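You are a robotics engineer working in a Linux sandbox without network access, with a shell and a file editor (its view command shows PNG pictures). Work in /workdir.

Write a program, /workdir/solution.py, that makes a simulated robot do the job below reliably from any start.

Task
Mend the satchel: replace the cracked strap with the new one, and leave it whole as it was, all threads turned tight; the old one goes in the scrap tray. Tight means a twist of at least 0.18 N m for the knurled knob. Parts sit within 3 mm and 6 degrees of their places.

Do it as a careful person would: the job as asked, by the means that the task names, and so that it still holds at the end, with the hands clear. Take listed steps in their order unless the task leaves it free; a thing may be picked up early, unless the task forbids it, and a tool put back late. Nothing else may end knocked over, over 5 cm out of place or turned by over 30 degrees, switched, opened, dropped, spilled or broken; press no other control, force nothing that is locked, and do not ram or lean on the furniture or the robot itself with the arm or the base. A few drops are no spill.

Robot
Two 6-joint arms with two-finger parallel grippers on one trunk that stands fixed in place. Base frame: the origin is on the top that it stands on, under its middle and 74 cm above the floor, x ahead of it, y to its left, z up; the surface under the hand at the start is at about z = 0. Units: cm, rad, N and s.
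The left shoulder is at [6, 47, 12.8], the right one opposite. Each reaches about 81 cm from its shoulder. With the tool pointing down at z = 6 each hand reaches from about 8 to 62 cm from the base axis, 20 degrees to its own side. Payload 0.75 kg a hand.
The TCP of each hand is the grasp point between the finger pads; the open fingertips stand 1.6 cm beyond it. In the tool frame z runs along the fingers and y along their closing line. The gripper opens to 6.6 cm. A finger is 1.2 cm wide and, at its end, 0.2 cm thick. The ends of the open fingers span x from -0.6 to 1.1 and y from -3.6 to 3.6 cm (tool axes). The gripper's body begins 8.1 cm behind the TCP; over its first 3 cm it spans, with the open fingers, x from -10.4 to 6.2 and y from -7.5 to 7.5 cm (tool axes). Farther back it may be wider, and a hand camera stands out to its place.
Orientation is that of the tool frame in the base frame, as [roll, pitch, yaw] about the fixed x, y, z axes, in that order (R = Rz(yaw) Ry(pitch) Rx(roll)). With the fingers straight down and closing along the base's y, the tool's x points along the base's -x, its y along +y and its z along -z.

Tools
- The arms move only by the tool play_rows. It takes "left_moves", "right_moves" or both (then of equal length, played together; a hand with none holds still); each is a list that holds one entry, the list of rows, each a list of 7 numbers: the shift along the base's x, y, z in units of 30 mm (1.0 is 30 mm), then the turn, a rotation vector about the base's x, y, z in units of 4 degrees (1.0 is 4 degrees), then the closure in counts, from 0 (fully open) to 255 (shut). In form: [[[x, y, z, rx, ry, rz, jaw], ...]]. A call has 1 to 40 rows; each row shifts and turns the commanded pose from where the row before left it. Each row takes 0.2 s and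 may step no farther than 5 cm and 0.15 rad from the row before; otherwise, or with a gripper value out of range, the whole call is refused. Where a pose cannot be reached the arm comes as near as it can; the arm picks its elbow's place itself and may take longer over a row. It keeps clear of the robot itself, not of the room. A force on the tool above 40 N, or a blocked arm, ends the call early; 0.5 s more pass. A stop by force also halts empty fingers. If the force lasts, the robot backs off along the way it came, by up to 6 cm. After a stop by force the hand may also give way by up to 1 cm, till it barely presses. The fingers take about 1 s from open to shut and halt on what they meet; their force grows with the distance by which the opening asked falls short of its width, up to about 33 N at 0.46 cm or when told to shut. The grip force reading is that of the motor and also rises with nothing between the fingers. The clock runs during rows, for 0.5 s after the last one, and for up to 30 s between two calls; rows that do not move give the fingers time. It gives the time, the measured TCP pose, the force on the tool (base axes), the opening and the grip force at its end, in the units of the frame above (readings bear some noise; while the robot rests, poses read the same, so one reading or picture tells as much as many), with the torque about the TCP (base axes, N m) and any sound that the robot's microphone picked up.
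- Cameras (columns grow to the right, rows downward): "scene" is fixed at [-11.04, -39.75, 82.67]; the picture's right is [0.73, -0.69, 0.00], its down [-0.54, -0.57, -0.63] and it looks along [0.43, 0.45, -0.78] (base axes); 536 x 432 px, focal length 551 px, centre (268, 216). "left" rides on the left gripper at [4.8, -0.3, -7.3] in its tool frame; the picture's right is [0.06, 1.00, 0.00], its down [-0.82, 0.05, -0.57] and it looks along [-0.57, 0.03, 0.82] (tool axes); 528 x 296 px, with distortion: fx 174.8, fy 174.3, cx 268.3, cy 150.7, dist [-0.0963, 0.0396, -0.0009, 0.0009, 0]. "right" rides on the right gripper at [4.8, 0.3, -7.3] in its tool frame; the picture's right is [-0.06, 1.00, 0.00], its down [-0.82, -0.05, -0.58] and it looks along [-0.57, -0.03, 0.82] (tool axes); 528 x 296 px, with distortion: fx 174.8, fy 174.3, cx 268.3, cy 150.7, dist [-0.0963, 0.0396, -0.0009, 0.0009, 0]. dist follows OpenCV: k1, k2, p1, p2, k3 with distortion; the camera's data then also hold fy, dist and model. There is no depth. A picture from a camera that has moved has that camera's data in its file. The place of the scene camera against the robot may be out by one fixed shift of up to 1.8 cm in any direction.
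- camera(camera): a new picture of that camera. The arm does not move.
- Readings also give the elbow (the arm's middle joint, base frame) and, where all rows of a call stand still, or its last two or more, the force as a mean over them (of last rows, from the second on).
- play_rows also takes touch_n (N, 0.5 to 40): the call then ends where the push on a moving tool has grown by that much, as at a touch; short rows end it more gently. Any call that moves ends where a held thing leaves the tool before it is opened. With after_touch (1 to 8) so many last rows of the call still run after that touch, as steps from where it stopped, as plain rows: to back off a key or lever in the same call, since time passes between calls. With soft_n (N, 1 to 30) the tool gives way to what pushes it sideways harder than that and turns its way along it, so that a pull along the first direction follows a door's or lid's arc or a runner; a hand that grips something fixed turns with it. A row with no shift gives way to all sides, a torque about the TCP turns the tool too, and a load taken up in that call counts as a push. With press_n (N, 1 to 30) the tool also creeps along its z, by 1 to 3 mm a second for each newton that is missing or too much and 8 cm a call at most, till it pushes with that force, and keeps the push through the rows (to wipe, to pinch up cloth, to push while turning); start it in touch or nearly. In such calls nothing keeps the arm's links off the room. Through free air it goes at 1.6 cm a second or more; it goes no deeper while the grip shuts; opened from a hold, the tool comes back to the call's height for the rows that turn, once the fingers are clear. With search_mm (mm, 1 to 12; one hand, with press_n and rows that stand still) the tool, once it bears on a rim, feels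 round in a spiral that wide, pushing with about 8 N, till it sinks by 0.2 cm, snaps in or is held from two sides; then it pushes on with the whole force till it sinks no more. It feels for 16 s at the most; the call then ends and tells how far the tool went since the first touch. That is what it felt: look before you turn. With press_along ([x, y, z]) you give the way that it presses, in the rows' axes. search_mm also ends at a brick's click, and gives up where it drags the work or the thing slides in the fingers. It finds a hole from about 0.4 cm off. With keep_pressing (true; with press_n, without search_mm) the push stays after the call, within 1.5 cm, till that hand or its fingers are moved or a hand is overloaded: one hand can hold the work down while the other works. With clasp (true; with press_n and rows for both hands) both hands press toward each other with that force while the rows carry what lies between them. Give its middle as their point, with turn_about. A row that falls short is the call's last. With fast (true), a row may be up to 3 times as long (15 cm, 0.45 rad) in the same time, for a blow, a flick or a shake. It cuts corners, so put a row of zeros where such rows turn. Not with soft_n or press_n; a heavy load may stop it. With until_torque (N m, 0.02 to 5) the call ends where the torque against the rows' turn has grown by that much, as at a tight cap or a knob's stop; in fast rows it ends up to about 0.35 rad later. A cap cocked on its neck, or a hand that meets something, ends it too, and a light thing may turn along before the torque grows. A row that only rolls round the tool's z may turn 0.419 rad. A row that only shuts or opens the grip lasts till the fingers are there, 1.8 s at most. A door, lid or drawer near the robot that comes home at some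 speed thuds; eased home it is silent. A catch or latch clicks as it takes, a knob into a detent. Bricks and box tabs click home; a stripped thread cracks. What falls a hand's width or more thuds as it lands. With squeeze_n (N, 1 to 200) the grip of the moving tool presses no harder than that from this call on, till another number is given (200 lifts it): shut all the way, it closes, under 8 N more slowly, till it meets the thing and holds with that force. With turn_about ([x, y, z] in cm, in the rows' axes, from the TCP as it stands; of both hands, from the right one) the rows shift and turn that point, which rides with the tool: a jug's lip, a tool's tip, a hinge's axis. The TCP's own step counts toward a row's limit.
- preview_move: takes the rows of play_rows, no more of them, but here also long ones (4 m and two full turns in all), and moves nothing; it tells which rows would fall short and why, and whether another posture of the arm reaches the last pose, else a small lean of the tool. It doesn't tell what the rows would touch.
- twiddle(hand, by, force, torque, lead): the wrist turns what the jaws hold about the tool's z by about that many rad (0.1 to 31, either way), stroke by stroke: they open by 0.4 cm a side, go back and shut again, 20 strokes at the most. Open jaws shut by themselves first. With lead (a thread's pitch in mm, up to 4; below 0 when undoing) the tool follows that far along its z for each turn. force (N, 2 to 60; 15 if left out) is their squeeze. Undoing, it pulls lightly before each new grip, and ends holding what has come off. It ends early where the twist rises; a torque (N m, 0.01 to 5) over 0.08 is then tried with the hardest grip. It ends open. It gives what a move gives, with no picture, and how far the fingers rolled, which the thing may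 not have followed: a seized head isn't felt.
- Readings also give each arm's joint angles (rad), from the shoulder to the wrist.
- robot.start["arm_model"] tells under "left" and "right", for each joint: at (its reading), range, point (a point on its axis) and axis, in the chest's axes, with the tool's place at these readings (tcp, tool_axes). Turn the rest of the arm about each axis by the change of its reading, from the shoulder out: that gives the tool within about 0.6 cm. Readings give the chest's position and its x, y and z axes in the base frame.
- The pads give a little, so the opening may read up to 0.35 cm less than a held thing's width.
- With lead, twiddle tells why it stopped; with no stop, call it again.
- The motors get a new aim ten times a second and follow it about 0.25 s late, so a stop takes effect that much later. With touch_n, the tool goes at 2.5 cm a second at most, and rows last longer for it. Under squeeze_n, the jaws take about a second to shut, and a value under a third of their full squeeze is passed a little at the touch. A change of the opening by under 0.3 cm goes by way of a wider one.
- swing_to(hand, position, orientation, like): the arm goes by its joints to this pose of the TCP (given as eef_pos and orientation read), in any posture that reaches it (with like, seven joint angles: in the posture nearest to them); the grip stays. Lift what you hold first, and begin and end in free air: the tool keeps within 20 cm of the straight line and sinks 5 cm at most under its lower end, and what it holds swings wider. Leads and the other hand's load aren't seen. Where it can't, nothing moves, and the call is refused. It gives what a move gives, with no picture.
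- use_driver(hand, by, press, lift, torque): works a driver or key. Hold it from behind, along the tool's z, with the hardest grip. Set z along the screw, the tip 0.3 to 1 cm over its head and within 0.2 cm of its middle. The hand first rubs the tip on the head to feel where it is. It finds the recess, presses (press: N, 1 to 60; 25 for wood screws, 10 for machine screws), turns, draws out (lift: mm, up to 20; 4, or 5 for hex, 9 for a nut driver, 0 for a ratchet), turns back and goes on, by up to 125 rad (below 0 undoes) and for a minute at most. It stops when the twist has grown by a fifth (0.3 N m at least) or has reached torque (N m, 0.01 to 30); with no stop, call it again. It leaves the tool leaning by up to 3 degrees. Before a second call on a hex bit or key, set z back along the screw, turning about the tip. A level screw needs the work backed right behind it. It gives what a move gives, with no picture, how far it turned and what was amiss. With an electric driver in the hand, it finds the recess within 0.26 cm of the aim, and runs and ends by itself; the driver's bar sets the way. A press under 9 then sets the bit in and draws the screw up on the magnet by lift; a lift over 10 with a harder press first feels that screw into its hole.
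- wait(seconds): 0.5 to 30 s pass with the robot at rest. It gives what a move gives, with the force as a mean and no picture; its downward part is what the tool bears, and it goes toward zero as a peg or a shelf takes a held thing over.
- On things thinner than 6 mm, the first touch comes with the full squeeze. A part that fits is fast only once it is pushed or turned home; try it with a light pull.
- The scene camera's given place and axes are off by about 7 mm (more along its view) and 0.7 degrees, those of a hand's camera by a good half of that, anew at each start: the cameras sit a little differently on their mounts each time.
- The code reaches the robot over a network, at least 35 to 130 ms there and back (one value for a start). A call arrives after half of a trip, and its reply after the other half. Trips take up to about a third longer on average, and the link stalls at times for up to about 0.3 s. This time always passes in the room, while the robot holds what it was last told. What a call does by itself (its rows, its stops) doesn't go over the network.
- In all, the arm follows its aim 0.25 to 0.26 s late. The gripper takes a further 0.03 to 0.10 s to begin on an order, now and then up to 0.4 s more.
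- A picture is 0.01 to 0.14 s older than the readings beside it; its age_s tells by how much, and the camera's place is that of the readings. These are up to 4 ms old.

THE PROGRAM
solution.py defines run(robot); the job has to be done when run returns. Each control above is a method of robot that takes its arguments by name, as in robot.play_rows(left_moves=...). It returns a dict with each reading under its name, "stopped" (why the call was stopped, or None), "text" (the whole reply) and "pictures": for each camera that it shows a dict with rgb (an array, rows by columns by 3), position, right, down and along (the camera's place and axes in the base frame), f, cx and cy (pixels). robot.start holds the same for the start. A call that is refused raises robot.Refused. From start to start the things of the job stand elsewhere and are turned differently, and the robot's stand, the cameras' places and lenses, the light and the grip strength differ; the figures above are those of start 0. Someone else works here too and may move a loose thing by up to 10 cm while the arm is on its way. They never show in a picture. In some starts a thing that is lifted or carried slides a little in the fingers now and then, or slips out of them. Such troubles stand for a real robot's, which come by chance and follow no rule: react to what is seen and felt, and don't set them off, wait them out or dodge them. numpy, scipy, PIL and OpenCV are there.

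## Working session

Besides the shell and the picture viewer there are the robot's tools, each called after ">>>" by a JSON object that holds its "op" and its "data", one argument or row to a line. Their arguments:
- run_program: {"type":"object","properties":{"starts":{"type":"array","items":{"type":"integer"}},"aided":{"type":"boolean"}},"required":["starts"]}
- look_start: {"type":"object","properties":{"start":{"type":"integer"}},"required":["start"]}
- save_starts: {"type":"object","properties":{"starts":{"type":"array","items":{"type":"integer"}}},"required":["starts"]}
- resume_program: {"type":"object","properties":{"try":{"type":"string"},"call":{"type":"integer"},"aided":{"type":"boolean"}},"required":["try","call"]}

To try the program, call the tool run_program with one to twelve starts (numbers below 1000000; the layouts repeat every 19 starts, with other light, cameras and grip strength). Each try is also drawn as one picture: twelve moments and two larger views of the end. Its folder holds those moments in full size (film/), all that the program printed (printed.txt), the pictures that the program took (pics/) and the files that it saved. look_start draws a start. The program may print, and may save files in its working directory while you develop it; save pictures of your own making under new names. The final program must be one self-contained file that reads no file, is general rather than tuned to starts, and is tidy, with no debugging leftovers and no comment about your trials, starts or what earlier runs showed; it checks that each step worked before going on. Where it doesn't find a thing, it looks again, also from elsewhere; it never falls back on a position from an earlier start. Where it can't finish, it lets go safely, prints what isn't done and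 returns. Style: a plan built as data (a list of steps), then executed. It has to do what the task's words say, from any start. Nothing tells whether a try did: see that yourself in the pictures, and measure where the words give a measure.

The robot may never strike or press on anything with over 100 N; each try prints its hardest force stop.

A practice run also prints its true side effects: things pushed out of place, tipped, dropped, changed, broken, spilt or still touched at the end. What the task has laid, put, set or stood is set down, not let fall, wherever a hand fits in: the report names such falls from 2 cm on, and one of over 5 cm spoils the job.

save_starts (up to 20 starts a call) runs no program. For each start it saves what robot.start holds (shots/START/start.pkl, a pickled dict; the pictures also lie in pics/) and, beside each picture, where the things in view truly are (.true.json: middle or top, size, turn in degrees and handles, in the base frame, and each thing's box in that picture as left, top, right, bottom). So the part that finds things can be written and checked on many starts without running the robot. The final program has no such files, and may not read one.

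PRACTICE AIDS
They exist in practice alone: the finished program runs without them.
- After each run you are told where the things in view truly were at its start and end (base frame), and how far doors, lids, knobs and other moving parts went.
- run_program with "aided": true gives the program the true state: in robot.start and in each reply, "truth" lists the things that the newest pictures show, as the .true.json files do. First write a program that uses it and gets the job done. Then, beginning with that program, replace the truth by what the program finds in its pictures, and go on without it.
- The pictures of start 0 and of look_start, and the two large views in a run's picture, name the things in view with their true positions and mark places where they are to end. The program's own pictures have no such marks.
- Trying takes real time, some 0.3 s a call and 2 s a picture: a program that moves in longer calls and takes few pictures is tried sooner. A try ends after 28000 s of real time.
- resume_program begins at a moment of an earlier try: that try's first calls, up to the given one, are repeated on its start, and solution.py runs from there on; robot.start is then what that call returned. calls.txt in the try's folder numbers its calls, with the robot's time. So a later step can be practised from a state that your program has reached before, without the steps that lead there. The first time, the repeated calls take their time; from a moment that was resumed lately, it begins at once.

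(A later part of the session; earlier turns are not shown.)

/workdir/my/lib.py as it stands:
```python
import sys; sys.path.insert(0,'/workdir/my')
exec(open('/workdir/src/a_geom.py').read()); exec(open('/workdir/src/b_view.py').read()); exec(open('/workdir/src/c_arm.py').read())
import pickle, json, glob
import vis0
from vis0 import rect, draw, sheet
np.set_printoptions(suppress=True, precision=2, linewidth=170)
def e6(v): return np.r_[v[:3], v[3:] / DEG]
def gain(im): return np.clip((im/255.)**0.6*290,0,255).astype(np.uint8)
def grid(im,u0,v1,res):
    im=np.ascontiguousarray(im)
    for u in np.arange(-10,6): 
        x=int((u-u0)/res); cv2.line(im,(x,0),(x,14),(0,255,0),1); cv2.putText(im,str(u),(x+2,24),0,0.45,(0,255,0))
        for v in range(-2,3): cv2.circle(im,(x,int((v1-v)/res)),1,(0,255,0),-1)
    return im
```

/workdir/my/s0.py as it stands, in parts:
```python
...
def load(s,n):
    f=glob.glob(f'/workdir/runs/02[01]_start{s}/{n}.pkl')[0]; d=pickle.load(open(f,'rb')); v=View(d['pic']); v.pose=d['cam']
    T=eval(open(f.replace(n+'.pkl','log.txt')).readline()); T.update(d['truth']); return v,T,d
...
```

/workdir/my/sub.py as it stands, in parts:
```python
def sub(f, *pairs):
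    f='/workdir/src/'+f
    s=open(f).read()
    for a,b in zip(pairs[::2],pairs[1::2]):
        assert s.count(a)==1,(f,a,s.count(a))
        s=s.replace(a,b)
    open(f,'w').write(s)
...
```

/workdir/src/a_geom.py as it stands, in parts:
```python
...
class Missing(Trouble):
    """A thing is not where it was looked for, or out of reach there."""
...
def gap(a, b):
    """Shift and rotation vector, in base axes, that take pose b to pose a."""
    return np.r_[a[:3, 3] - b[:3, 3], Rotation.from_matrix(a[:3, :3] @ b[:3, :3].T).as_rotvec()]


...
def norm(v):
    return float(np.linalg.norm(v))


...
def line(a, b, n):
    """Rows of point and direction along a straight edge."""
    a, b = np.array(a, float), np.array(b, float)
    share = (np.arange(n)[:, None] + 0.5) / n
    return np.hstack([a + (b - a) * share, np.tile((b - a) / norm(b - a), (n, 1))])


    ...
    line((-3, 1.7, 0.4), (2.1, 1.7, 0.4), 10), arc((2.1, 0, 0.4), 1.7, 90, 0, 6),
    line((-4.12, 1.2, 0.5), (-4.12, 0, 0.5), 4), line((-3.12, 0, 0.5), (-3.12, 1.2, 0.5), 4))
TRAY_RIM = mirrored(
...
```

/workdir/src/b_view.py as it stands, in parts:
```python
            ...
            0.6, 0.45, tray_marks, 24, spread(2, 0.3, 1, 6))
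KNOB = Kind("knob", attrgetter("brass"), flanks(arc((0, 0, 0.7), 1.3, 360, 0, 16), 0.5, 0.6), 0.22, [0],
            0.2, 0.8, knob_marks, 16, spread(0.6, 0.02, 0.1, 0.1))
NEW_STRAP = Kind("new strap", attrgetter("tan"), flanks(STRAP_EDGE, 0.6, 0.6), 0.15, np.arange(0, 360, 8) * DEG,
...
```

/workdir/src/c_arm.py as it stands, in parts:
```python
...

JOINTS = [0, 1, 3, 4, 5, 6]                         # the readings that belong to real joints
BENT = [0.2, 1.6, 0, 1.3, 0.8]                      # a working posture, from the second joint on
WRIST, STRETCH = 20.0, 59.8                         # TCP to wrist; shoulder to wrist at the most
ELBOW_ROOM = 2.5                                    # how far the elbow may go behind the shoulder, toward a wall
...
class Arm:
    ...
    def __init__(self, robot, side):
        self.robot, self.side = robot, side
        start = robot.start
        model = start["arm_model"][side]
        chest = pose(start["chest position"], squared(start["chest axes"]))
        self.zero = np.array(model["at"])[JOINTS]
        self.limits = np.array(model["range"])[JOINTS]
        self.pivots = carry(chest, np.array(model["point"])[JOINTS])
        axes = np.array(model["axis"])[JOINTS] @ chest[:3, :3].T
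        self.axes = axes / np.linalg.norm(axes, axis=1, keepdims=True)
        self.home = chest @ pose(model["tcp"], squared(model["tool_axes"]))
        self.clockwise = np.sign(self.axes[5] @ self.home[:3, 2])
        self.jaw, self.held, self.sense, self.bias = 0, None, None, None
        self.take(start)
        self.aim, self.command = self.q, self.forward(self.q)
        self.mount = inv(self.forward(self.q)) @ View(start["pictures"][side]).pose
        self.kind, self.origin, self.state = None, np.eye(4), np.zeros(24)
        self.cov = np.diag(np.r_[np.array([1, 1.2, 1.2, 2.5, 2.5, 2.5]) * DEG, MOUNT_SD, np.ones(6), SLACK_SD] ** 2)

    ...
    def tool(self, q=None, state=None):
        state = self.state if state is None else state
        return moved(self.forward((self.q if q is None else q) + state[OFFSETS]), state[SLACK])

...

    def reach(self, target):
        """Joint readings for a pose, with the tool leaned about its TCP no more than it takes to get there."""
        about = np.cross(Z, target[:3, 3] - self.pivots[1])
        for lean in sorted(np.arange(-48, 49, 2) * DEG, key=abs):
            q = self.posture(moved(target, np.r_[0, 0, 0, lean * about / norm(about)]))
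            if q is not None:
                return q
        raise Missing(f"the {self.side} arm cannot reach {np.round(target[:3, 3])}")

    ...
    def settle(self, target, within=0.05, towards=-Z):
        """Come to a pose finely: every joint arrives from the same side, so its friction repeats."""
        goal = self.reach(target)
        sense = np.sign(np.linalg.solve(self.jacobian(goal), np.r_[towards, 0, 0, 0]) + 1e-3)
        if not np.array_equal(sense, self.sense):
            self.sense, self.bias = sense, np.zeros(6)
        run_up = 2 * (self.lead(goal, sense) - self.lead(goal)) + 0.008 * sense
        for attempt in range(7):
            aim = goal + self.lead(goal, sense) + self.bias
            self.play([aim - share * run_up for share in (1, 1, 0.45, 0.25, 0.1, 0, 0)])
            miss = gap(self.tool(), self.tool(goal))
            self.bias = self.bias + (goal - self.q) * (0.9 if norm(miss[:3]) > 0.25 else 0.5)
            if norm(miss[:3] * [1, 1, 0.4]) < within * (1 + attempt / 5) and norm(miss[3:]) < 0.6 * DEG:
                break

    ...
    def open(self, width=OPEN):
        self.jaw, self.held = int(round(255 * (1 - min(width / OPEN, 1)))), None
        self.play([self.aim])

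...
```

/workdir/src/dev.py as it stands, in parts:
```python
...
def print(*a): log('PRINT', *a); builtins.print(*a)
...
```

```bash
cd /workdir/src; cat d_job.py
```

```text
# ---------------------------------------------------------------- the job

KNOB_WIDTH, STRAP_WIDTH = 2.5, 3.5                  # what the grip reads on them
KNOB_TIGHT, KNOB_FREE = 0.4, 1.04                   # its underside over the flap, screwed home and just off its thread
KNOB_CARRIED = 2.0                                  # its underside over the flap, clear of the stud
ON_STUD = 0.7                                       # nearer to the stud's axis it can stand nowhere else
KNOB_GRIP = 1.68                                    # the TCP over the knob's underside
DEEPEST = 2.2                                       # the TCP over the flap with the fingertips just clear of a strap
STROKE = 2.95                                       # the wrist's travel to either side
LEAD = 0.1 * STROKE / np.pi                         # how far one stroke takes the knob
SNUG, TIGHT, ENOUGH = 0.1, 0.29, 0.22               # N m beyond the wrist's idle twist
ASIDE, STRAP_ASIDE = np.array([[2.5, -6, 0], [1, 6, 0]])    # free spots on the flap
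# Where the TCP grips a strap (along it, over its underside) and how high will do if the fingers land on something.
STRAP_GRIPS = [(-3.55, 1.8, 2.45), (-5.9, 1.62, 1.8), (-3.55, 1.8, 2.75)]
STRAP_PLAY = np.array([0.3, 0.1, 0.3, 2 * DEG, 4 * DEG, 2 * DEG])
TABLE = ((8, 52), (-46, 46))
PARKS = {"right": [spot(33, -31, 20), spot(28, -26, 16), spot(30, -12, 18, -45)],
         "left": [spot(33, 31, 20), spot(28, 26, 16), spot(30, 12, 18, 45)]}
SATCHEL_VIEWS = {"right": [spot(22, -8, 22), spot(30, -14, 22), spot(30, -4, 24)],
                 "left": [spot(22, 8, 22), spot(30, 14, 22), spot(30, 4, 24)]}
LEFT_VIEWS = [spot(24, 22, 21), spot(30, 10, 21, 90), spot(22, 6, 22), spot(36, 24, 22), spot(30, 30, 22, -45)]
RIGHT_VIEWS = [spot(25, -28, 19), spot(30, -18, 20, -90), spot(22, -8, 22), spot(36, -30, 19), spot(18, -22, 19, -45)]
KNOB_VIEWS = [(1.5, -6, 6), (-3, 0, 10), (-6, -8, 10), (2, -12, 10), (2, 4, 10), (-10, 0, 12)]


def set_down(arm, target):
    """Lower what is held until it rests, at about a pose of the tool, and let go."""
    arm.glide(moved(target, 1.0 * Z))
    if not arm.sink(3):
        raise Trouble("nothing bears the load")
    arm.relax()
    arm.open(arm.width + 1.2)
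    arm.rise(3)


def pick_strap(arm):
    """Grip the watched strap by its keeper or, where something stands in the fingers' way, by its leather."""
    arm.open(4.4)
    for along, height, highest in STRAP_GRIPS:
        arm.glide(arm.at(along, 0, 4.6))
        arm.look()
        down = -arm.place()[:3, 2]
        arm.settle(arm.at(along, 0, 3.6), 0.08, down)
        arm.sink(arm.against()[2] - height, down)
        if arm.against()[2] < highest:
            arm.relax()
            arm.grip(STRAP_WIDTH)
            arm.held = inv(spot(*arm.against() * [1, 0, 1]))
            arm.rise(1.8)
            return
    raise Trouble(f"the fingers do not get down beside the {arm.kind.name}")


class Job:
    """The steps of the job, and what is known about its things."""

    def __init__(self, robot):
        self.arms = {side: Arm(robot, side) for side in PARKS}
        self.arm = self.satchel = self.tray = self.cracked = None
        self.knob_height, self.idle_twists = KNOB_TIGHT, []

    def use(self, side):
        """Work with one arm, the other out of its way."""
        if self.arm is not self.arms[side]:
            if self.arm:
                self.park()
            self.arm = self.arms[side]
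            self.arm.anchor()

    def park(self):
        self.arm.travel(PARKS[self.arm.side][0])

    def back_off(self):
        """After a trouble, let go of all but a load, and rise clear."""
        arm = self.arm
        if arm.width < EMPTY:
            arm.held = None
        elif arm.held is None and arm.jaw == 255:
            arm.open(arm.width + 1.2)
        arm.rise(max(CLEAR - arm.tool()[2, 3], 2))
        if arm.held is None:
            arm.open()
        arm.anchor()

    def give_up(self):
        """Put down what is carried, right where it is, and clear the hand."""
        if self.arm.held is not None:
            self.arm.sink(CLEAR + 10)
            self.arm.open(self.arm.width + 1.2)
            self.arm.rise(3)
        self.park()

    # finding things

    def rests_there(self, place):
        """Whether a place's height is that of what lies under it, the satchel or the table."""
        u, v, z = carry(inv(self.satchel) @ place, STRAP_MIDDLE)
        inside = min(u + 9.2, 8.6 - u, 13.1 - abs(v))
        return inside > -2.5 if z > -FLAP_Z / 2 else inside < 2.5

    def find(self, kind, known, viewpoints, heights, looks):
        """Find a thing, where it was last seen or else from one viewpoint after another, and look ever closer."""
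        arm = self.arm

        def guesses():
            if known is not None:
                yield known
            for viewpoint in viewpoints:
                arm.travel(viewpoint)
                found = arm.picture().candidates(kind, heights, TABLE)
                yield from [place for place in found if len(heights) == 1 or self.rests_there(place)][:2]

        for guess in guesses():
            try:
                arm.watch(kind, guess)
                for i, look in enumerate(looks):
                    arm.travel(levelled(arm.place()) @ spot(*look))
                    arm.look(afresh=i < 2)
                return arm.place()
            except Missing:
                continue
        raise Missing(f"the {kind.name} is not to be found")

    def find_satchel(self):
        looks = [(-2, 0, 11), (-2, 0, 6)] if self.arm.held is None else [(-2, 0, 7)]
        self.satchel = self.find(SATCHEL, self.satchel, SATCHEL_VIEWS[self.arm.side], [FLAP_Z], looks)

    def find_tray(self):
        self.tray = self.find(TRAY, self.tray, LEFT_VIEWS, [-1], [(0, -0.5, 12.5, 90)])

    def find_strap(self, kind, viewpoints):
        self.find(kind, None, viewpoints, [0.5, FLAP_Z], [(-3, 0, 11.5), (-3.3, 0, 8)])

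    def knob_in(self, view, guess):
        """The knob near a guess, standing on the stud, the strap, the flap or the table; or None."""
        eye, satchel = view.pose[:3, 3], self.arm.place()
        for height in (KNOB_FREE, KNOB_TIGHT, 0, -FLAP_Z):
            share = (eye[2] - satchel[2, 3] - height - 0.7) / (eye[2] - guess[2, 3] - 0.7)
            place = pose(eye + share * (guess[:3, 3] + 0.7 * Z - eye) - 0.7 * Z, satchel[:3, :3])
            u, v, _ = carry(inv(satchel), place[:3, 3])
            on_strap, on_flap = abs(v) < 1.9 and abs(u + 2.6) < 6.6, abs(v) < 13.3 and abs(u + 0.3) < 9.1
            if {KNOB_FREE: np.hypot(u, v) < ON_STUD, KNOB_TIGHT: on_strap, 0: on_flap}.get(height, not on_flap):
                knob = view.locate(KNOB, place, KNOB.sd)
                if knob is not None:
                    return knob
        return None

    def find_knob(self):
        arm = self.arm
        for look in KNOB_VIEWS:
            arm.travel(arm.at(*look))
            view = arm.look()
            for guess in view.candidates(KNOB, [FLAP_Z, 0], TABLE)[:6]:
                knob = self.knob_in(view, guess)
                if knob is not None:
                    return knob
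        raise Missing("the knob is not to be found")

    # the knob

    def ready_hand(self):
        for park in PARKS[self.arm.side]:
            self.arm.glide(park)
            if self.arm.fit_mount(self.arm.picture()):
                return
        raise Trouble("the camera does not show the fingers")

    def approach_stud(self):
        self.find_satchel()
        self.arm.open(4.0)
        self.arm.glide(self.arm.at(0, 0, 4.5))
        self.arm.look()

    def grip_on_stud(self, height, wound, squeeze):
        """Look, come down round the knob on its stud, wind the wrist up and shut the fingers."""
        arm = self.arm
        arm.roll_to(arm.reach(arm.at(0, 0, height))[5] * arm.clockwise)
        arm.glide(arm.at(0, 0, height + 0.5))
        arm.doubt()
        arm.look()
        self.satchel = arm.place()
        arm.settle(arm.at(0, 0, height))
        arm.relax()
        arm.roll_to(wound)
        arm.grip(KNOB_WIDTH, squeeze)

    def unscrew_knob(self):
        """Turn the knob off stroke by stroke, till it comes up with a light pull."""
        arm = self.arm
        if self.knob_height == KNOB_FREE:
            self.take_knob()
        if arm.held is not None:
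            return
        self.approach_stud()
        for _ in range(14):
            height = max(self.knob_height + KNOB_GRIP - LEAD, DEEPEST)
            self.grip_on_stud(height, STROKE, HARDEST if self.knob_height == KNOB_TIGHT else FIRM)
            arm.roll_to(-STROKE)
            self.knob_height = min(self.knob_height + LEAD, KNOB_FREE)
            if self.knob_height == KNOB_FREE and not arm.held_back():
                arm.held = inv(spot(0, 0, KNOB_GRIP))
                return
            arm.open(4.0)
        raise Trouble("the knob does not come off")

    def take_knob(self):
        """Lift the knob unless it stands on its stud; a pinch from two sides centres it on the wrist's axis."""
        arm = self.arm
        if arm.held is not None:
            return
        self.find_satchel()
        knob = self.find_knob()
        if norm(gap(knob, arm.place())[:2]) < ON_STUD:
            return
        arm.open(4.2)
        arm.travel(knob @ spot(0, 0, 4.5))
        arm.glide(knob @ spot(0, 0, 3.6))
        knob = self.knob_in(arm.picture(), knob)
        if knob is None:
            raise Missing("the knob is not where it was")
        arm.settle(knob @ spot(0, 0, KNOB_GRIP + 0.8))
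        arm.sink(0.8)
        arm.relax()
        arm.roll(-np.pi / 2)
        arm.grip(KNOB_WIDTH)
        arm.open(3.6)
        arm.roll(np.pi / 2)
        arm.grip(KNOB_WIDTH)
        arm.held = inv(spot(0, 0, arm.tool()[2, 3] - knob[2, 3]))
        arm.rise(1.2)

    def held_over(self, u, v, z):
        """The tool's pose that puts its load at a point of the watched thing."""
        return self.arm.place() @ pose((u, v, z)) @ inv(self.arm.held)

    def held_height(self):
        return (inv(self.arm.place()) @ self.arm.tool() @ self.arm.held)[2, 3]

    def carry_knob(self, u, v):
        arm = self.arm
        arm.rise(max(KNOB_CARRIED - self.held_height(), 0.5))
        arm.glide(self.held_over(u, v, KNOB_CARRIED))
        arm.doubt()
        arm.look()

    def set_knob_aside(self):
        arm = self.arm
        self.carry_knob(0, -3)
        arm.glide(self.held_over(*ASIDE[:2], KNOB_CARRIED))
        set_down(arm, self.held_over(*ASIDE))
        if norm(carry(inv(arm.place()), self.find_knob()[:3, 3]) - ASIDE) > 2:
            raise Trouble("the knob is not where it was set down")

    def start_knob(self):
        """Seat the knob on its stud, turn it on a little and try it with a light pull."""
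        arm = self.arm
        if arm.held is None:
            return
        self.carry_knob(0, 0)
        arm.settle(self.held_over(0, 0, 1.7), 0.04)
        arm.sink(1.7)
        arm.relax(press=0.2)
        arm.roll_to(STROKE)
        if not arm.held_back():
            self.set_knob_aside()
            raise Trouble("the knob has not taken on its thread")
        arm.open(4.0)

    def feel_twist(self, snug):
        """Turn clockwise in short steps, and in finer ones once snug; returns the greatest twist that was held."""
        arm, idle = self.arm, self.idle_twists
        while not snug and arm.aim[5] * arm.clockwise < STROKE - 0.7:
            arm.roll(0.2)
            snug = len(idle) > 4 and arm.twist - np.median(idle) > SNUG
            idle.append(arm.twist)
        twists, greatest = [arm.twist], 0
        while snug and greatest < TIGHT and len(twists) < 13 and twists[-1] > max(twists) - 0.08:
            arm.roll(0.04)
            twists.append(arm.twist)
            greatest = max(greatest, np.mean(twists[-2:]) - np.median(idle))
        return greatest

    def tighten_knob(self):
        arm, twists = self.arm, [0]
        if norm(arm.against()) > 4:
            self.approach_stud()
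        while twists[-1] < TIGHT and sum(twist > ENOUGH for twist in twists) < 3:
            if len(twists) > 14:
                raise Trouble("the knob does not come tight")
            self.grip_on_stud(DEEPEST + LEAD, -STROKE, HARDEST)
            twists.append(self.feel_twist(snug=twists[-1] > SNUG))
            arm.open(4.0)
        arm.rise(3)

    # the straps

    def take_cracked_strap(self):
        arm = self.arm
        if arm.held is not None:
            return
        if self.cracked:
            self.find_strap(self.cracked, LEFT_VIEWS)
        else:
            self.find_satchel()
            self.cracked = cracked_strap(arm.look(), arm.place())
        pick_strap(arm)

    def scrap_cracked_strap(self):
        arm = self.arm
        self.find_tray()
        goal = np.array([0, 0, TRAY_FLOOR]) - STRAP_MIDDLE
        for height in (7, 3.5):
            arm.glide(self.held_over(*goal + height * Z))
        set_down(arm, self.held_over(*goal))
        arm.glide(arm.at(-3, 0, 12))
        strap = arm.look().locate(self.cracked, arm.place() @ pose(goal), self.cracked.sd)
        if strap is None or (np.abs(carry(inv(arm.place()) @ strap, STRAP_ENDS)) > [8.4, 5, 2]).any():
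            raise Trouble("the cracked strap does not lie in the tray")

    def take_new_strap(self):
        if self.arm.held is None:
            self.arm.open()
            self.find_strap(NEW_STRAP, RIGHT_VIEWS)
            pick_strap(self.arm)

    def hover_strap(self, height):
        """Bring the new strap over its pegs and see how it sits in the fingers; returns whether it was seen."""
        arm = self.arm
        arm.glide(self.held_over(0, 0, height))
        place = arm.look().locate(NEW_STRAP, arm.tool() @ arm.held, STRAP_PLAY)
        if place is not None:
            arm.held = inv(arm.tool()) @ place
        return place is not None

    def fit_new_strap(self):
        """Lower the new strap over its pegs; if it will not go, lay it down for a fresh grip."""
        arm = self.arm
        self.find_satchel()
        for _ in range(4):
            if not all(self.hover_strap(height) for height in (2.6, 1.8)):
                break
            arm.settle(self.held_over(0, 0, 1.5), 0.04)
            arm.sink(2.2)
            if self.held_height() < 0.25:
                arm.relax()
                arm.open(5.0)
                arm.rise(2.5)
                return self.check_strap()
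            arm.rise(2.6 - self.held_height())
            arm.doubt()
        for place in (4 * Z, STRAP_ASIDE + 4 * Z):
            arm.glide(self.held_over(*place))
        set_down(arm, self.held_over(*STRAP_ASIDE))
        raise Trouble("the new strap does not go over its pegs")

    def check_strap(self):
        arm = self.arm
        arm.glide(arm.at(-3, 0, 5))
        arm.doubt()
        strap = arm.look().locate(NEW_STRAP, arm.place(), STRAP_PLAY)
        self.satchel = arm.place()
        if strap is None or np.abs(carry(inv(self.satchel) @ strap, STRAP_ENDS) - STRAP_ENDS).max() > 0.4:
            raise Trouble("the new strap does not lie in its place")


# A step that fails is tried again, from so many steps back.
Step = namedtuple("Step", "what side action back", defaults=[0])
PLAN = [
    Step("ready the right hand", "right", Job.ready_hand),
    Step("ready the left hand", "left", Job.ready_hand),
    Step("find the scrap tray", "left", Job.find_tray),
    Step("unscrew the knob", "right", Job.unscrew_knob),
    Step("set the knob aside", "right", Job.set_knob_aside, 1),
    Step("take off the cracked strap", "left", Job.take_cracked_strap),
    Step("lay the cracked strap in the scrap tray", "left", Job.scrap_cracked_strap, 1),
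    Step("pick up the new strap", "right", Job.take_new_strap),
    Step("fit the new strap", "right", Job.fit_new_strap, 1),
    Step("pick up the knob", "right", Job.take_knob),
    Step("start the knob on its thread", "right", Job.start_knob, 1),
    Step("turn the knob tight", "right", Job.tighten_knob, 2),
    Step("check the new strap", "right", Job.check_strap),
    Step("clear the hand", "right", Job.park),
]
TRIES = 5


def run(robot):
    job, index, failures = Job(robot), 0, [0] * len(PLAN)
    while index < len(PLAN):
        step = PLAN[index]
        try:
            job.use(step.side)
            step.action(job)
            index += 1
        except (Trouble, robot.Refused) as trouble:
            print(f"Could not {step.what}: {trouble}.")
            failures[index] += 1
            with suppress(Trouble, robot.Refused):
                job.back_off()
            if failures[index] == TRIES:
                with suppress(Trouble, robot.Refused):
                    job.give_up()
                print("Not done:", "; ".join(step.what for step in PLAN[index:]) + ".")
                return
            index -= step.back
    print("The satchel is mended.")
```

```bash
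cd /workdir/src; cat dev.py; cat build.sh; cat ../my/sm.py; cat ../my/sub.py
```

```text
# ======== development logging
import pickle, builtins, functools, traceback, time
np.set_printoptions(suppress=True, precision=2, linewidth=200)
class G: n = 0; reply = {}; t = 0; depth = 0; truth = {}; marks = []; job = None
def log(*a):
    with open("log.txt", "a") as f: builtins.print('%6.1f' % G.t + ' ' * (1 + G.depth), *a, file=f)
def print(*a): log('PRINT', *a); builtins.print(*a)
def e6(v): return np.r_[v[:3], v[3:] / DEG]
def p6(t): return e6(gap(t, np.eye(4)))
def rel(a): return e6(gap(inv(a.place()) @ a.tool(), DOWN))
def state(a): return f'{a.side[0]} in {a.kind.name[:5] if a.kind else None} {rel(a)} F {a.force} tw {a.twist:.2f} w {a.width}'
def wrapm(cls, name, after):
    f = getattr(cls, name)
    @functools.wraps(f)
    def g(self, *a, **k):
        r = f(self, *a, **k); after(self, r, *a, **k); return r
    setattr(cls, name, g)
def _take(self, r, reply):
    G.reply = reply; G.t = reply['time_s']; G.n += 1
    if reply.get('stopped'): log('STOPPED', reply['stopped'], 'w', self.width, 'F', self.force, reply['text'][-200:] if 'sound' in reply['text'] else '')
    for k, v in reply.items():
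        if ('sound' in k or 'heard' in k or 'mic' in k) and v: log('SOUND', k, v)
wrapm(Arm, 'take', _take)
_fit_model = fit_model
def fit_model(*a, **k):
    r = _fit_model(*a, **k); G.marks.append(len(r[2])); return r
def marks(): m = G.marks; G.marks = []; return m
G.pic = 0
def _picture(self):
    r = self.robot.camera(camera=self.side)
    view = View(r['pictures'][self.side]); self.forget(SLACK, 0, SLACK_SD); view.pose = self.camera()
    T = {t['name']: t for t in r.get('truth', []) if 'centre' in t}
    G.pic += 1; name = 'p%02d' % G.pic
    pickle.dump(dict(pic=r['pictures'][self.side], cam=self.camera(), tool=self.tool(), place=self.place(), kind=self.kind and self.kind.name, truth=T, width=self.width, side=self.side, held=self.held), open(name + '.pkl', 'wb'))
    cv2.imwrite(name + '.png', r['pictures'][self.side]['rgb'][..., ::-1])
    news = []
    for n, t in T.items():
        now = (t['centre'], t['yaw'], t['tilt'])
        if G.truth.get(n) != now and any(k in n for k in ('knob', 'strap', 'satchel', 'tray')): news.append(f'{n.split()[0][:4] if "rest" not in n else "rest"} {now}')
        G.truth[n] = now
    log('PIC', name, *news)
    return view
Arm.picture = _picture
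wrapm(Arm, 'fit', lambda a, r, *x, **k: log('fit', r, marks(), 'place', p6(a.place()), state(a)))
wrapm(Arm, 'fit_mount', lambda a, r, *x: log('mount', r, marks(), e6(a.state[MOUNT])))
wrapm(View, 'locate', lambda v, r, kind, guess, *x, **k: log('locate', kind.name, marks(), None if r is None else p6(inv(guess) @ r)))
wrapm(View, 'search', lambda v, r, kind, z, area: log('search', kind.name, z, [(round(float(s), 2), *[round(float(x), 1) for x in p6(p)[[0, 1, 5]]]) for s, p in sorted(r, key=lambda h: -h[0])[:3]]))
_settle = Arm.settle
def settle(self, target, *a, **k):
    tr = []; play = self.play
    def traced(*x, **y): play(*x, **y); tr.append(str(np.round(gap(self.tool(), target)[:3] * 100).astype(int)).replace('  ', ' '))
    self.play = traced
    try: _settle(self, target, *a, **k)
    finally: del self.play
    log('settle', len(tr), *tr, e6(gap(self.tool(), target))[3:])
Arm.settle = settle
_sink = Arm.sink
def sink(self, *a, **k):
    G.trace = []; z = self.tool()[2, 3]; play = self.play
    def traced(*x, **y): play(*x, **y); G.trace.append('%.2f/%.0f' % (z - self.tool()[2, 3], self.force[2]))
    self.play = traced
    try: r = _sink(self, *a, **k)
    finally: del self.play
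    log('sink', r, *G.trace, state(self)); return r
Arm.sink = sink
wrapm(Arm, 'rise', lambda a, r, h: log('rise', round(h, 2), round(r, 2), state(a)))
wrapm(Arm, 'grip', lambda a, r, *s: log('grip', s, state(a), G.reply[a.side + '_grip_force']))
wrapm(Arm, 'roll_to', lambda a, r, s: a.jaw == 255 and log('roll_to', s, state(a)))
_feel = Job.feel_twist
def feel_twist(self, snug):
    a = self.arm; roll = a.roll; tr = []
    def traced(x): roll(x); tr.append(('' if x > 0.1 else '.') + str(int(round(a.twist * 100))))
    a.roll = traced
    try: r = _feel(self, snug)
    finally: del a.roll
    log('feel', round(r, 2), 'idle', round(np.median(self.idle_twists), 3), ' '.join(tr), state(a)); return r
Job.feel_twist = feel_twist
wrapm(Job, '__init__', lambda j, r, robot: setattr(G, 'job', j))
def _step(step):
    def action(job):
        log('=====', step.what, 'call', G.n + G.pic)
        try: return step.action(job)
        except Trouble as e: log('TROUBLE', e); raise
        except Exception: log(traceback.format_exc()); raise
    return step._replace(action=action)
PLAN = [_step(s) for s in PLAN]
cd /workdir/src; cat a_geom.py b_view.py c_arm.py d_job.py "$@" > ../solution.py; python -m py_compile ../solution.py
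import sys,glob,re
for pat in sys.argv[1:]:
  for d in sorted(glob.glob('/workdir/runs/'+pat+'*')):
    try: L=open(d+'/log.txt').read().splitlines()
    except Exception: continue
    fits={}; step=''; out=[]; settles=[]
    for l in L:
        if '=====' in l: step=l.split('===== ')[1].split(' call')[0]
        m=re.search(r'fit (True|False) \[([\d, ]+)\].* in (\w+)',l)
        if m:
            n=max(map(int,m[2].split(','))); fits.setdefault(m[3][:3],[]).append(n)
            if m[1]=='False': out.append(f'nofit:{m[3][:3]}@{l.split()[0]}')
        m=re.search(r'locate ([a-z ]+) \[([\d, ]+)\] (\S+)',l)
        if m:
            fits.setdefault('L'+m[1][:3],[]).append(max(map(int,m[2].split(','))))
        m=re.search(r'settle (\d)',l)
        if m: settles.append(int(m[1]))
        if 'TROUBLE' in l or 'SOUND' in l or 'Traceback' in l: out.append(l.strip()[:110])
        m=re.search(r'feel ([\d.]+) idle',l)
        if m and float(m[1])>0: out.append('T'+m[1])
    print(d.split('/')[-1],L[-1].strip()[:60],'|',' '.join(f'{k}{min(v)}-{max(v)}x{len(v)}' for k,v in fits.items()),'| s7:',settles.count(7),'|',*out)
def sub(f, *pairs):
    f='/workdir/src/'+f
    s=open(f).read()
    for a,b in zip(pairs[::2],pairs[1::2]):
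        assert s.count(a)==1,(f,a,s.count(a))
        s=s.replace(a,b)
    open(f,'w').write(s)
def between(f, a, b, new):
    f='/workdir/src/'+f
    s=open(f).read(); i=s.index(a); j=s.index(b,i) if b else len(s)
    open(f,'w').write(s[:i]+new+s[j:])
```

```bash
cd /workdir; cat my/rch.py; ls shots/17 shots/17/pics; python - <<'E'
import json,glob
for s in range(19):
    T={}
    for f in glob.glob(f'shots/{s}/pics/*.true.json'):
        d=json.load(open(f))
        L=d if isinstance(d,list) else d.get('things',d)
        for t in L:
            T[t['name']]=t
    print(s,' | '.join(f"{n[:9]} {t.get('centre',t.get('top'))} {t.get('yaw')}" for n,t in T.items() if 'knob' not in n and 'crack' not in n))
E
```

```text
from lib import *
class R: pass
rows=[]
for s in range(19):
    r=R(); r.start=pickle.load(open(f'/workdir/shots/{s}/start.pkl','rb'))
    T={}
    for f in glob.glob(f'/workdir/shots/{s}/pics/*.true.json')+glob.glob(f'/workdir/shots/{s}/*.true.json'):
        j=json.load(open(f)); j=j if isinstance(j,list) else j.get('things',j)
        for t in j:
            if 'centre' in t: T[t['name']]=t
    A={k:Arm(r,k) for k in ('left','right')}
    def st(a,p):
        return norm(p+20*Z-a.pivots[1])
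    k=T['leather satchel']; S=pose((*k['centre'][:2],6),(k['yaw']+90)*DEG*Z)@pose((-3,0,0))
    out=f"{s:2d} stud {S[:2,3]} R {st(A['right'],carry(S,[0,0,3])):.1f} L {st(A['left'],carry(S,[0,0,3])):.1f} keeper R {st(A['right'],carry(S,[-3.55,0,3])):.1f} L {st(A['left'],carry(S,[-3.55,0,3])):.1f}"
    if 'scrap tray' in T: t=T['scrap tray']; out+=f" tray {t['centre'][:2]} L {st(A['left'],np.r_[t['centre'][:2],3]):.1f} R {st(A['right'],np.r_[t['centre'][:2],3]):.1f}"
    if 'new strap' in T: t=T['new strap']; out+=f" new {t['centre'][:2]} R {st(A['right'],np.r_[t['centre'][:2],3]):.1f}"
    print(out)
print(A['left'].pivots, A['left'].limits)
shots/17:
pics
start.pkl

shots/17/pics:
000_left.json
000_left.png
000_left.true.json
000_right.json
000_right.png
000_right.true.json
000_scene.json
000_scene.png
000_scene.true.json
0 leather s [35.8, -0.3, 3.6] -89.0 | new strap [19.0, -7.1, 0.6] -171.0 | scrap tra [29.6, 22.6, 1.3] -107.0 | strap res [31.0, -28.0, 0.9] -90.0 | leaflet [59.7, -7.9, 13.3] -90.0
1 leather s [23.0, -5.1, 3.6] -104.0 | new strap [26.7, -38.7, 0.6] -115.0 | scrap tra [21.9, 21.8, 1.3] -75.0 | leaflet [53.0, 0.8, 13.3] -90.0 | strap res [24.8, -31.0, 0.9] -108.0
2 leather s [27.3, 1.1, 3.6] -72.0 | new strap [29.6, -24.7, 1.1] 144.0 | scrap tra [24.3, 28.1, 1.3] -76.0 | leaflet [54.9, 6.4, 13.3] -89.0 | strap res [19.9, -22.7, 0.9] -99.0
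3 leather s [30.1, 0.9, 3.6] -105.0 | new strap [47.4, -31.2, 1.3] -30.0 | scrap tra [37.4, 26.6, 1.3] -94.0 | strap res [40.3, -26.4, 0.9] -91.0 | leaflet [61.7, 6.8, 13.3] -83.0
4 leather s [26.9, -4.7, 3.6] -75.0 | new strap [36.1, -35.0, 1.4] 96.0 | scrap tra [32.6, 19.2, 1.3] -97.0 | leaflet [57.8, 3.1, 13.3] -85.0 | strap res [31.9, -31.2, 0.9] -94.0
5 leather s [29.7, -1.2, 3.6] -86.0 | new strap [22.3, -29.0, 1.4] 18.0 | scrap tra [20.7, 24.0, 1.3] -91.0 | strap res [29.1, -27.1, 0.9] -73.0 | leaflet [53.9, -5.2, 13.3] -90.0
6 leather s [29.8, 0.8, 3.6] -104.0 | new strap [28.6, -26.5, 1.7] -15.0 | scrap tra [35.5, 28.9, 1.3] -88.0 | strap res [34.8, -21.9, 0.9] -94.0 | leaflet [61.8, 2.5, 13.3] -96.0
7 leather s [28.9, -6.9, 3.6] -95.0 | new strap [43.6, -29.5, 1.7] -46.0 | scrap tra [26.9, 21.8, 1.3] -87.0 | strap res [36.7, -31.4, 0.9] -78.0 | leaflet [63.5, -14.3, 13.3] -95.0
8 leather s [33.6, -7.6, 3.6] -90.0 | new strap [39.6, -34.0, 1.4] 91.0 | scrap tra [38.9, 15.0, 1.3] -88.0 | strap res [37.8, -37.6, 0.9] -99.0 | leaflet [59.8, -18.8, 13.3] -85.0
9 leather s [26.2, -3.7, 3.6] -107.0 | new strap [14.4, -23.9, 1.1] 96.0 | scrap tra [27.9, 21.5, 1.3] -90.0 | leaflet [53.9, -2.4, 13.3] -89.0 | strap res [17.7, -28.7, 0.9] -83.0
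10 leather s [23.6, -4.6, 3.6] -72.0 | new strap [22.6, -38.0, 0.6] 65.0 | scrap tra [21.0, 23.5, 1.3] -124.0 | leaflet [53.8, 6.2, 13.3] -90.0 | strap res [17.1, -30.2, 0.9] -72.0
11 leather s [22.7, -1.9, 3.6] -93.0 | new strap [28.7, -34.8, 1.0] -151.0 | scrap tra [21.4, 28.0, 1.3] -102.0 | leaflet [51.7, 10.9, 13.3] -90.0 | strap res [25.4, -26.2, 0.9] -83.0
12 leather s [22.7, -0.7, 3.6] -115.0 | new strap [19.9, -33.9, 1.1] 128.0 | scrap tra [38.1, 27.1, 1.3] -62.0 | strap res [23.8, -26.2, 0.9] -114.0 | leaflet [55.9, -9.0, 13.3] -82.0
13 leather s [26.5, 1.6, 3.6] -71.0 | new strap [32.4, -28.2, 1.0] 158.0 | scrap tra [32.3, 27.8, 1.3] -67.0 | strap res [23.4, -24.3, 0.9] -100.0 | leaflet [63.0, -3.9, 13.3] -90.0
14 leather s [24.2, -0.8, 3.6] -75.0 | new strap [36.5, -32.4, 0.6] -76.0 | scrap tra [43.4, 27.5, 1.3] -75.0 | strap res [38.2, -25.5, 0.9] -85.0 | leaflet [60.7, -5.4, 13.3] -84.0
15 leather s [28.1, 0.5, 3.6] -63.0 | new strap [30.6, -30.9, 0.6] 81.0 | scrap tra [38.0, 27.4, 1.3] -95.0 | strap res [36.0, -23.0, 0.9] -90.0 | leaflet [59.4, -2.6, 13.3] -82.0
16 leather s [25.0, -1.4, 3.6] -91.0 | new strap [26.9, -24.9, 1.4] 113.0 | scrap tra [16.7, 22.5, 1.3] -97.0 | leaflet [53.5, 1.2, 13.3] -89.0 | strap res [21.9, -21.0, 0.9] -90.0
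17 leather s [32.9, -8.2, 3.6] -86.0 | new strap [39.2, -36.5, 1.1] -82.0 | scrap tra [35.2, 14.5, 1.3] -96.0 | strap res [44.6, -30.2, 0.9] -80.0 | leaflet [61.2, -0.8, 13.3] -84.0
18 leather s [35.8, -0.4, 3.6] -103.0 | new strap [32.5, -32.2, 1.2] 137.0 | scrap tra [47.0, 25.8, 1.3] -89.0 | strap res [31.7, -26.6, 0.9] -56.0 | leaflet [62.7, -3.9, 13.3] -92.0
```

```bash
cd /workdir; cut -c1-230 runs/029_start55/log.txt | awk '/take off the cracked/{f=1} f' | head -60
```

```text
 247.6  ===== take off the cracked strap call 114
 253.5  PIC p18
 253.5  search satchel 5.9957800932354015 [(0.53, 29.9, -9.5, 4.0)]
 253.5  fit True [104, 103, 103, 103] place [29.72 -8.25  5.99 -0.03 -0.02  6.12] l in satch [ -3.06   0.81  11.84 -13.16  -3.18   0.68] F [-2.1  5.7 -1.5] tw -0.01 w 6.61
 255.2  PIC p19
 255.2  search satchel 5.993184300266529 [(0.55, 29.7, -8.3, 4.0)]
 255.2  fit True [85, 85, 85, 85] place [29.67 -8.24  5.99 -0.03 -0.04  5.7 ] l in satch [-2.09  0.    6.   -9.68 -2.68  0.2 ] F [-1.6  3.7 -0.7] tw 0.07 w 6.61
 255.2  PIC p20
 255.2  fit True [83] place [29.66 -8.21  5.99 -0.02 -0.04  5.67] l in satch [-2.07 -0.04  6.01 -9.75 -2.7   0.21] F [-1.6  3.7 -0.7] tw 0.07 w 6.61
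 258.0  PIC p21
 258.0  fit True [90] place [29.65 -8.24  5.99 -0.03 -0.04  5.82] l in satch [-3.51  0.13  4.5  -5.55 -1.5  -0.14] F [-1.7  6.   0.1] tw -0.05 w 4.39
 264.0  settle 3 [ -2  9 -44] [15 -3 13] [-2 7 2] [-5.54 -1.98  0.04]
 266.1  sink True 0.01/0 0.01/1 l in satch [-3.57 -0.07  3.62 -6.11 -1.52  0.02] F [ 2.7 -5.1  0.9] tw -0.05 w 4.39
 267.3  PIC p22
 267.3  fit True [69] place [29.65 -8.25  5.99 -0.03 -0.04  5.53] l in satch [-5.94  0.07  4.34 -5.62 -1.31 -0.09] F [ 1.9 -6.3  0.3] tw -0.04 w 4.39
 269.4  settle 1 [-2 -2 6] [-3.99 -1.31 -0.02]
 273.1  sink True 0.08/-0 0.24/0 0.42/0 0.42/1 l in satch [-5.97 -0.09  3.24 -4.33 -0.94 -0.02] F [ 2.  -3.9  0.6] tw -0.02 w 4.39
 274.3  PIC p23
 274.3  fit True [96] place [29.66 -8.26  5.99 -0.04 -0.04  5.45] l in satch [-3.53  0.06  4.64 -5.44 -1.49  0.25] F [-2.2  5.7 -1. ] tw 0.03 w 4.39
 276.4  settle 1 [ 7 1 -3] [-5.71 -1.93  0.19]
 281.2  sink True -0.03/-1 0.33/0 0.41/-0 0.64/-2 0.61/-0 l in satch [-3.6   0.06  2.96 -5.94 -1.38  0.17] F [ 1.2 -1.9 -0.3] tw -0.06 w 4.39
 281.2  TROUBLE the fingers do not get down beside the satchel
 281.2  PRINT Could not take off the cracked strap: the fingers do not get down beside the satchel.
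 283.1  rise 2.56 2.56 l in satch [-3.61  0.09  5.52 -7.82 -1.86  0.16] F [ 1.1 -2.1 -0.2] tw 0.00 w 4.39
 285.1  ===== take off the cracked strap call 145
 291.0  PIC p24
 291.0  search cracked strap 0.5 []
 291.0  search cracked strap 6.0 []
 297.0  PIC p25
 297.0  search cracked strap 0.5 []
 297.0  search cracked strap 6.0 []
 302.3  PIC p26
 302.3  search cracked strap 0.5 []
 302.3  search cracked strap 6.0 []
 306.1  PIC p27
 306.1  search cracked strap 0.5 []
 306.1  search cracked strap 6.0 []
 309.8  PIC p28
 309.8  search cracked strap 0.5 []
 309.8  search cracked strap 6.0 []
 309.8  TROUBLE the cracked strap is not to be found
 309.8  PRINT Could not take off the cracked strap: the cracked strap is not to be found.
 312.0  rise 2 1.96 l in satch [  3.95  38.09  17.95   0.05   0.14 -50.56] F [-0.4  0.4 -1.9] tw 0.02 w 6.61
 313.5  ===== take off the cracked strap call 159
 317.6  PIC p29
 317.6  search cracked strap 0.5 []
 317.6  search cracked strap 6.0 []
 323.7  PIC p30
 323.7  search cracked strap 0.5 []
 323.7  search cracked strap 6.0 []
 329.0  PIC p31
 329.0  search cracked strap 0.5 []
 329.0  search cracked strap 6.0 []
 332.9  PIC p32
 332.9  search cracked strap 0.5 []
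 332.9  search cracked strap 6.0 []
 336.6  PIC p33
 336.6  search cracked strap 0.5 []
 336.6  search cracked strap 6.0 []
 336.6  TROUBLE the cracked strap is not to be found
```

```bash
cd /workdir; cp -r src src_029; python - <<'E'
exec(open('/workdir/my/sub.py').read())
sub('c_arm.py',
'WRIST, STRETCH = 20.0, 59.8 ','WRIST, STRETCH = 20.0, 58.8 ',
'''        self.robot, self.side = robot, side
''','''        self.robot, self.side, self.outward = robot, side, OUTWARD[side]
''',
'''JOINTS = [0, 1, 3, 4, 5, 6]  ''','''OUTWARD = {"right": -1, "left": 1}
JOINTS = [0, 1, 3, 4, 5, 6]  ''',
'''    def reach(self, target):
''','''    def stretch(self, point):
        """How far the wrist is from the shoulder with the fingers straight down over a point."""
        return norm(point + WRIST * Z - self.pivots[1])

    def reach(self, target):
''',
'''        goal = self.reach(target)
        sense =''','''        if norm(gap(target, self.tool())[:2]) > 1.5:
            raise Missing(f"the {self.kind.name} has moved")
        goal = self.reach(target)
        sense =''')
sub('b_view.py' if 'KNOB = Kind' in open('/workdir/src/b_view.py').read() else 'a_geom.py',
'0.2, 0.8, knob_marks, 16,','0.2, 0.8, knob_marks, 13,')
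sub('a_geom.py',
'line((-4.12, 1.2, 0.5), (-4.12, 0, 0.5), 4), line((-3.12, 0, 0.5), (-3.12, 1.2, 0.5), 4))',
'line((-4.2, 1.2, 0.4), (-4.2, 0, 0.4), 4), line((-3.2, 0, 1.1), (-3.2, 1.2, 1.1), 4))')
E
grep -n "STRAP_EDGE" src/*.py; cat my/cs3.py | head -40; cat my/lib.py
```

```text
src/a_geom.py:132:STRAP_EDGE = mirrored(
src/b_view.py:174:        return view.edges(view.tan, place, STRAP_EDGE, reach, 0.04)
src/b_view.py:201:NEW_STRAP = Kind("new strap", attrgetter("tan"), flanks(STRAP_EDGE, 0.6, 0.6), 0.15, np.arange(0, 360, 8) * DEG,
src/b_view.py:214:        return view.edges(likeness(view), place, STRAP_EDGE, reach, 0.15)
from lib import *
run=sys.argv[1]
d=pickle.load(open(f'/workdir/runs/{run}/{sys.argv[2]}.pkl','rb')); v=View(d['pic']); v.pose=d['cam']
K=cracked_strap(v,d['place']); ims=[]
for n in sys.argv[2:]:
    d=pickle.load(open(f'/workdir/runs/{run}/{n}.pkl','rb')); v=View(d['pic']); v.pose=d['cam']
    h=sorted(v.search(K._replace(least=0.4),6,((8,52),(-46,46))),key=lambda h:-h[0])[:2]
    print(n,[(round(float(s),2),p[:2,3]) for s,p in h])
    ims.append(np.hstack([d['pic']['rgb'][...,::-1],np.repeat((K.image(v)*255).astype(np.uint8)[...,None],3,2)]))
cv2.imwrite('/tmp/m.png',np.vstack(ims))
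import sys; sys.path.insert(0,'/workdir/my')
exec(open('/workdir/src/a_geom.py').read()); exec(open('/workdir/src/b_view.py').read()); exec(open('/workdir/src/c_arm.py').read())
import pickle, json, glob
import vis0
from vis0 import rect, draw, sheet
np.set_printoptions(suppress=True, precision=2, linewidth=170)
def e6(v): return np.r_[v[:3], v[3:] / DEG]
def gain(im): return np.clip((im/255.)**0.6*290,0,255).astype(np.uint8)
def grid(im,u0,v1,res):
    im=np.ascontiguousarray(im)
    for u in np.arange(-10,6): 
        x=int((u-u0)/res); cv2.line(im,(x,0),(x,14),(0,255,0),1); cv2.putText(im,str(u),(x+2,24),0,0.45,(0,255,0))
        for v in range(-2,3): cv2.circle(im,(x,int((v1-v)/res)),1,(0,255,0),-1)
    return im
```

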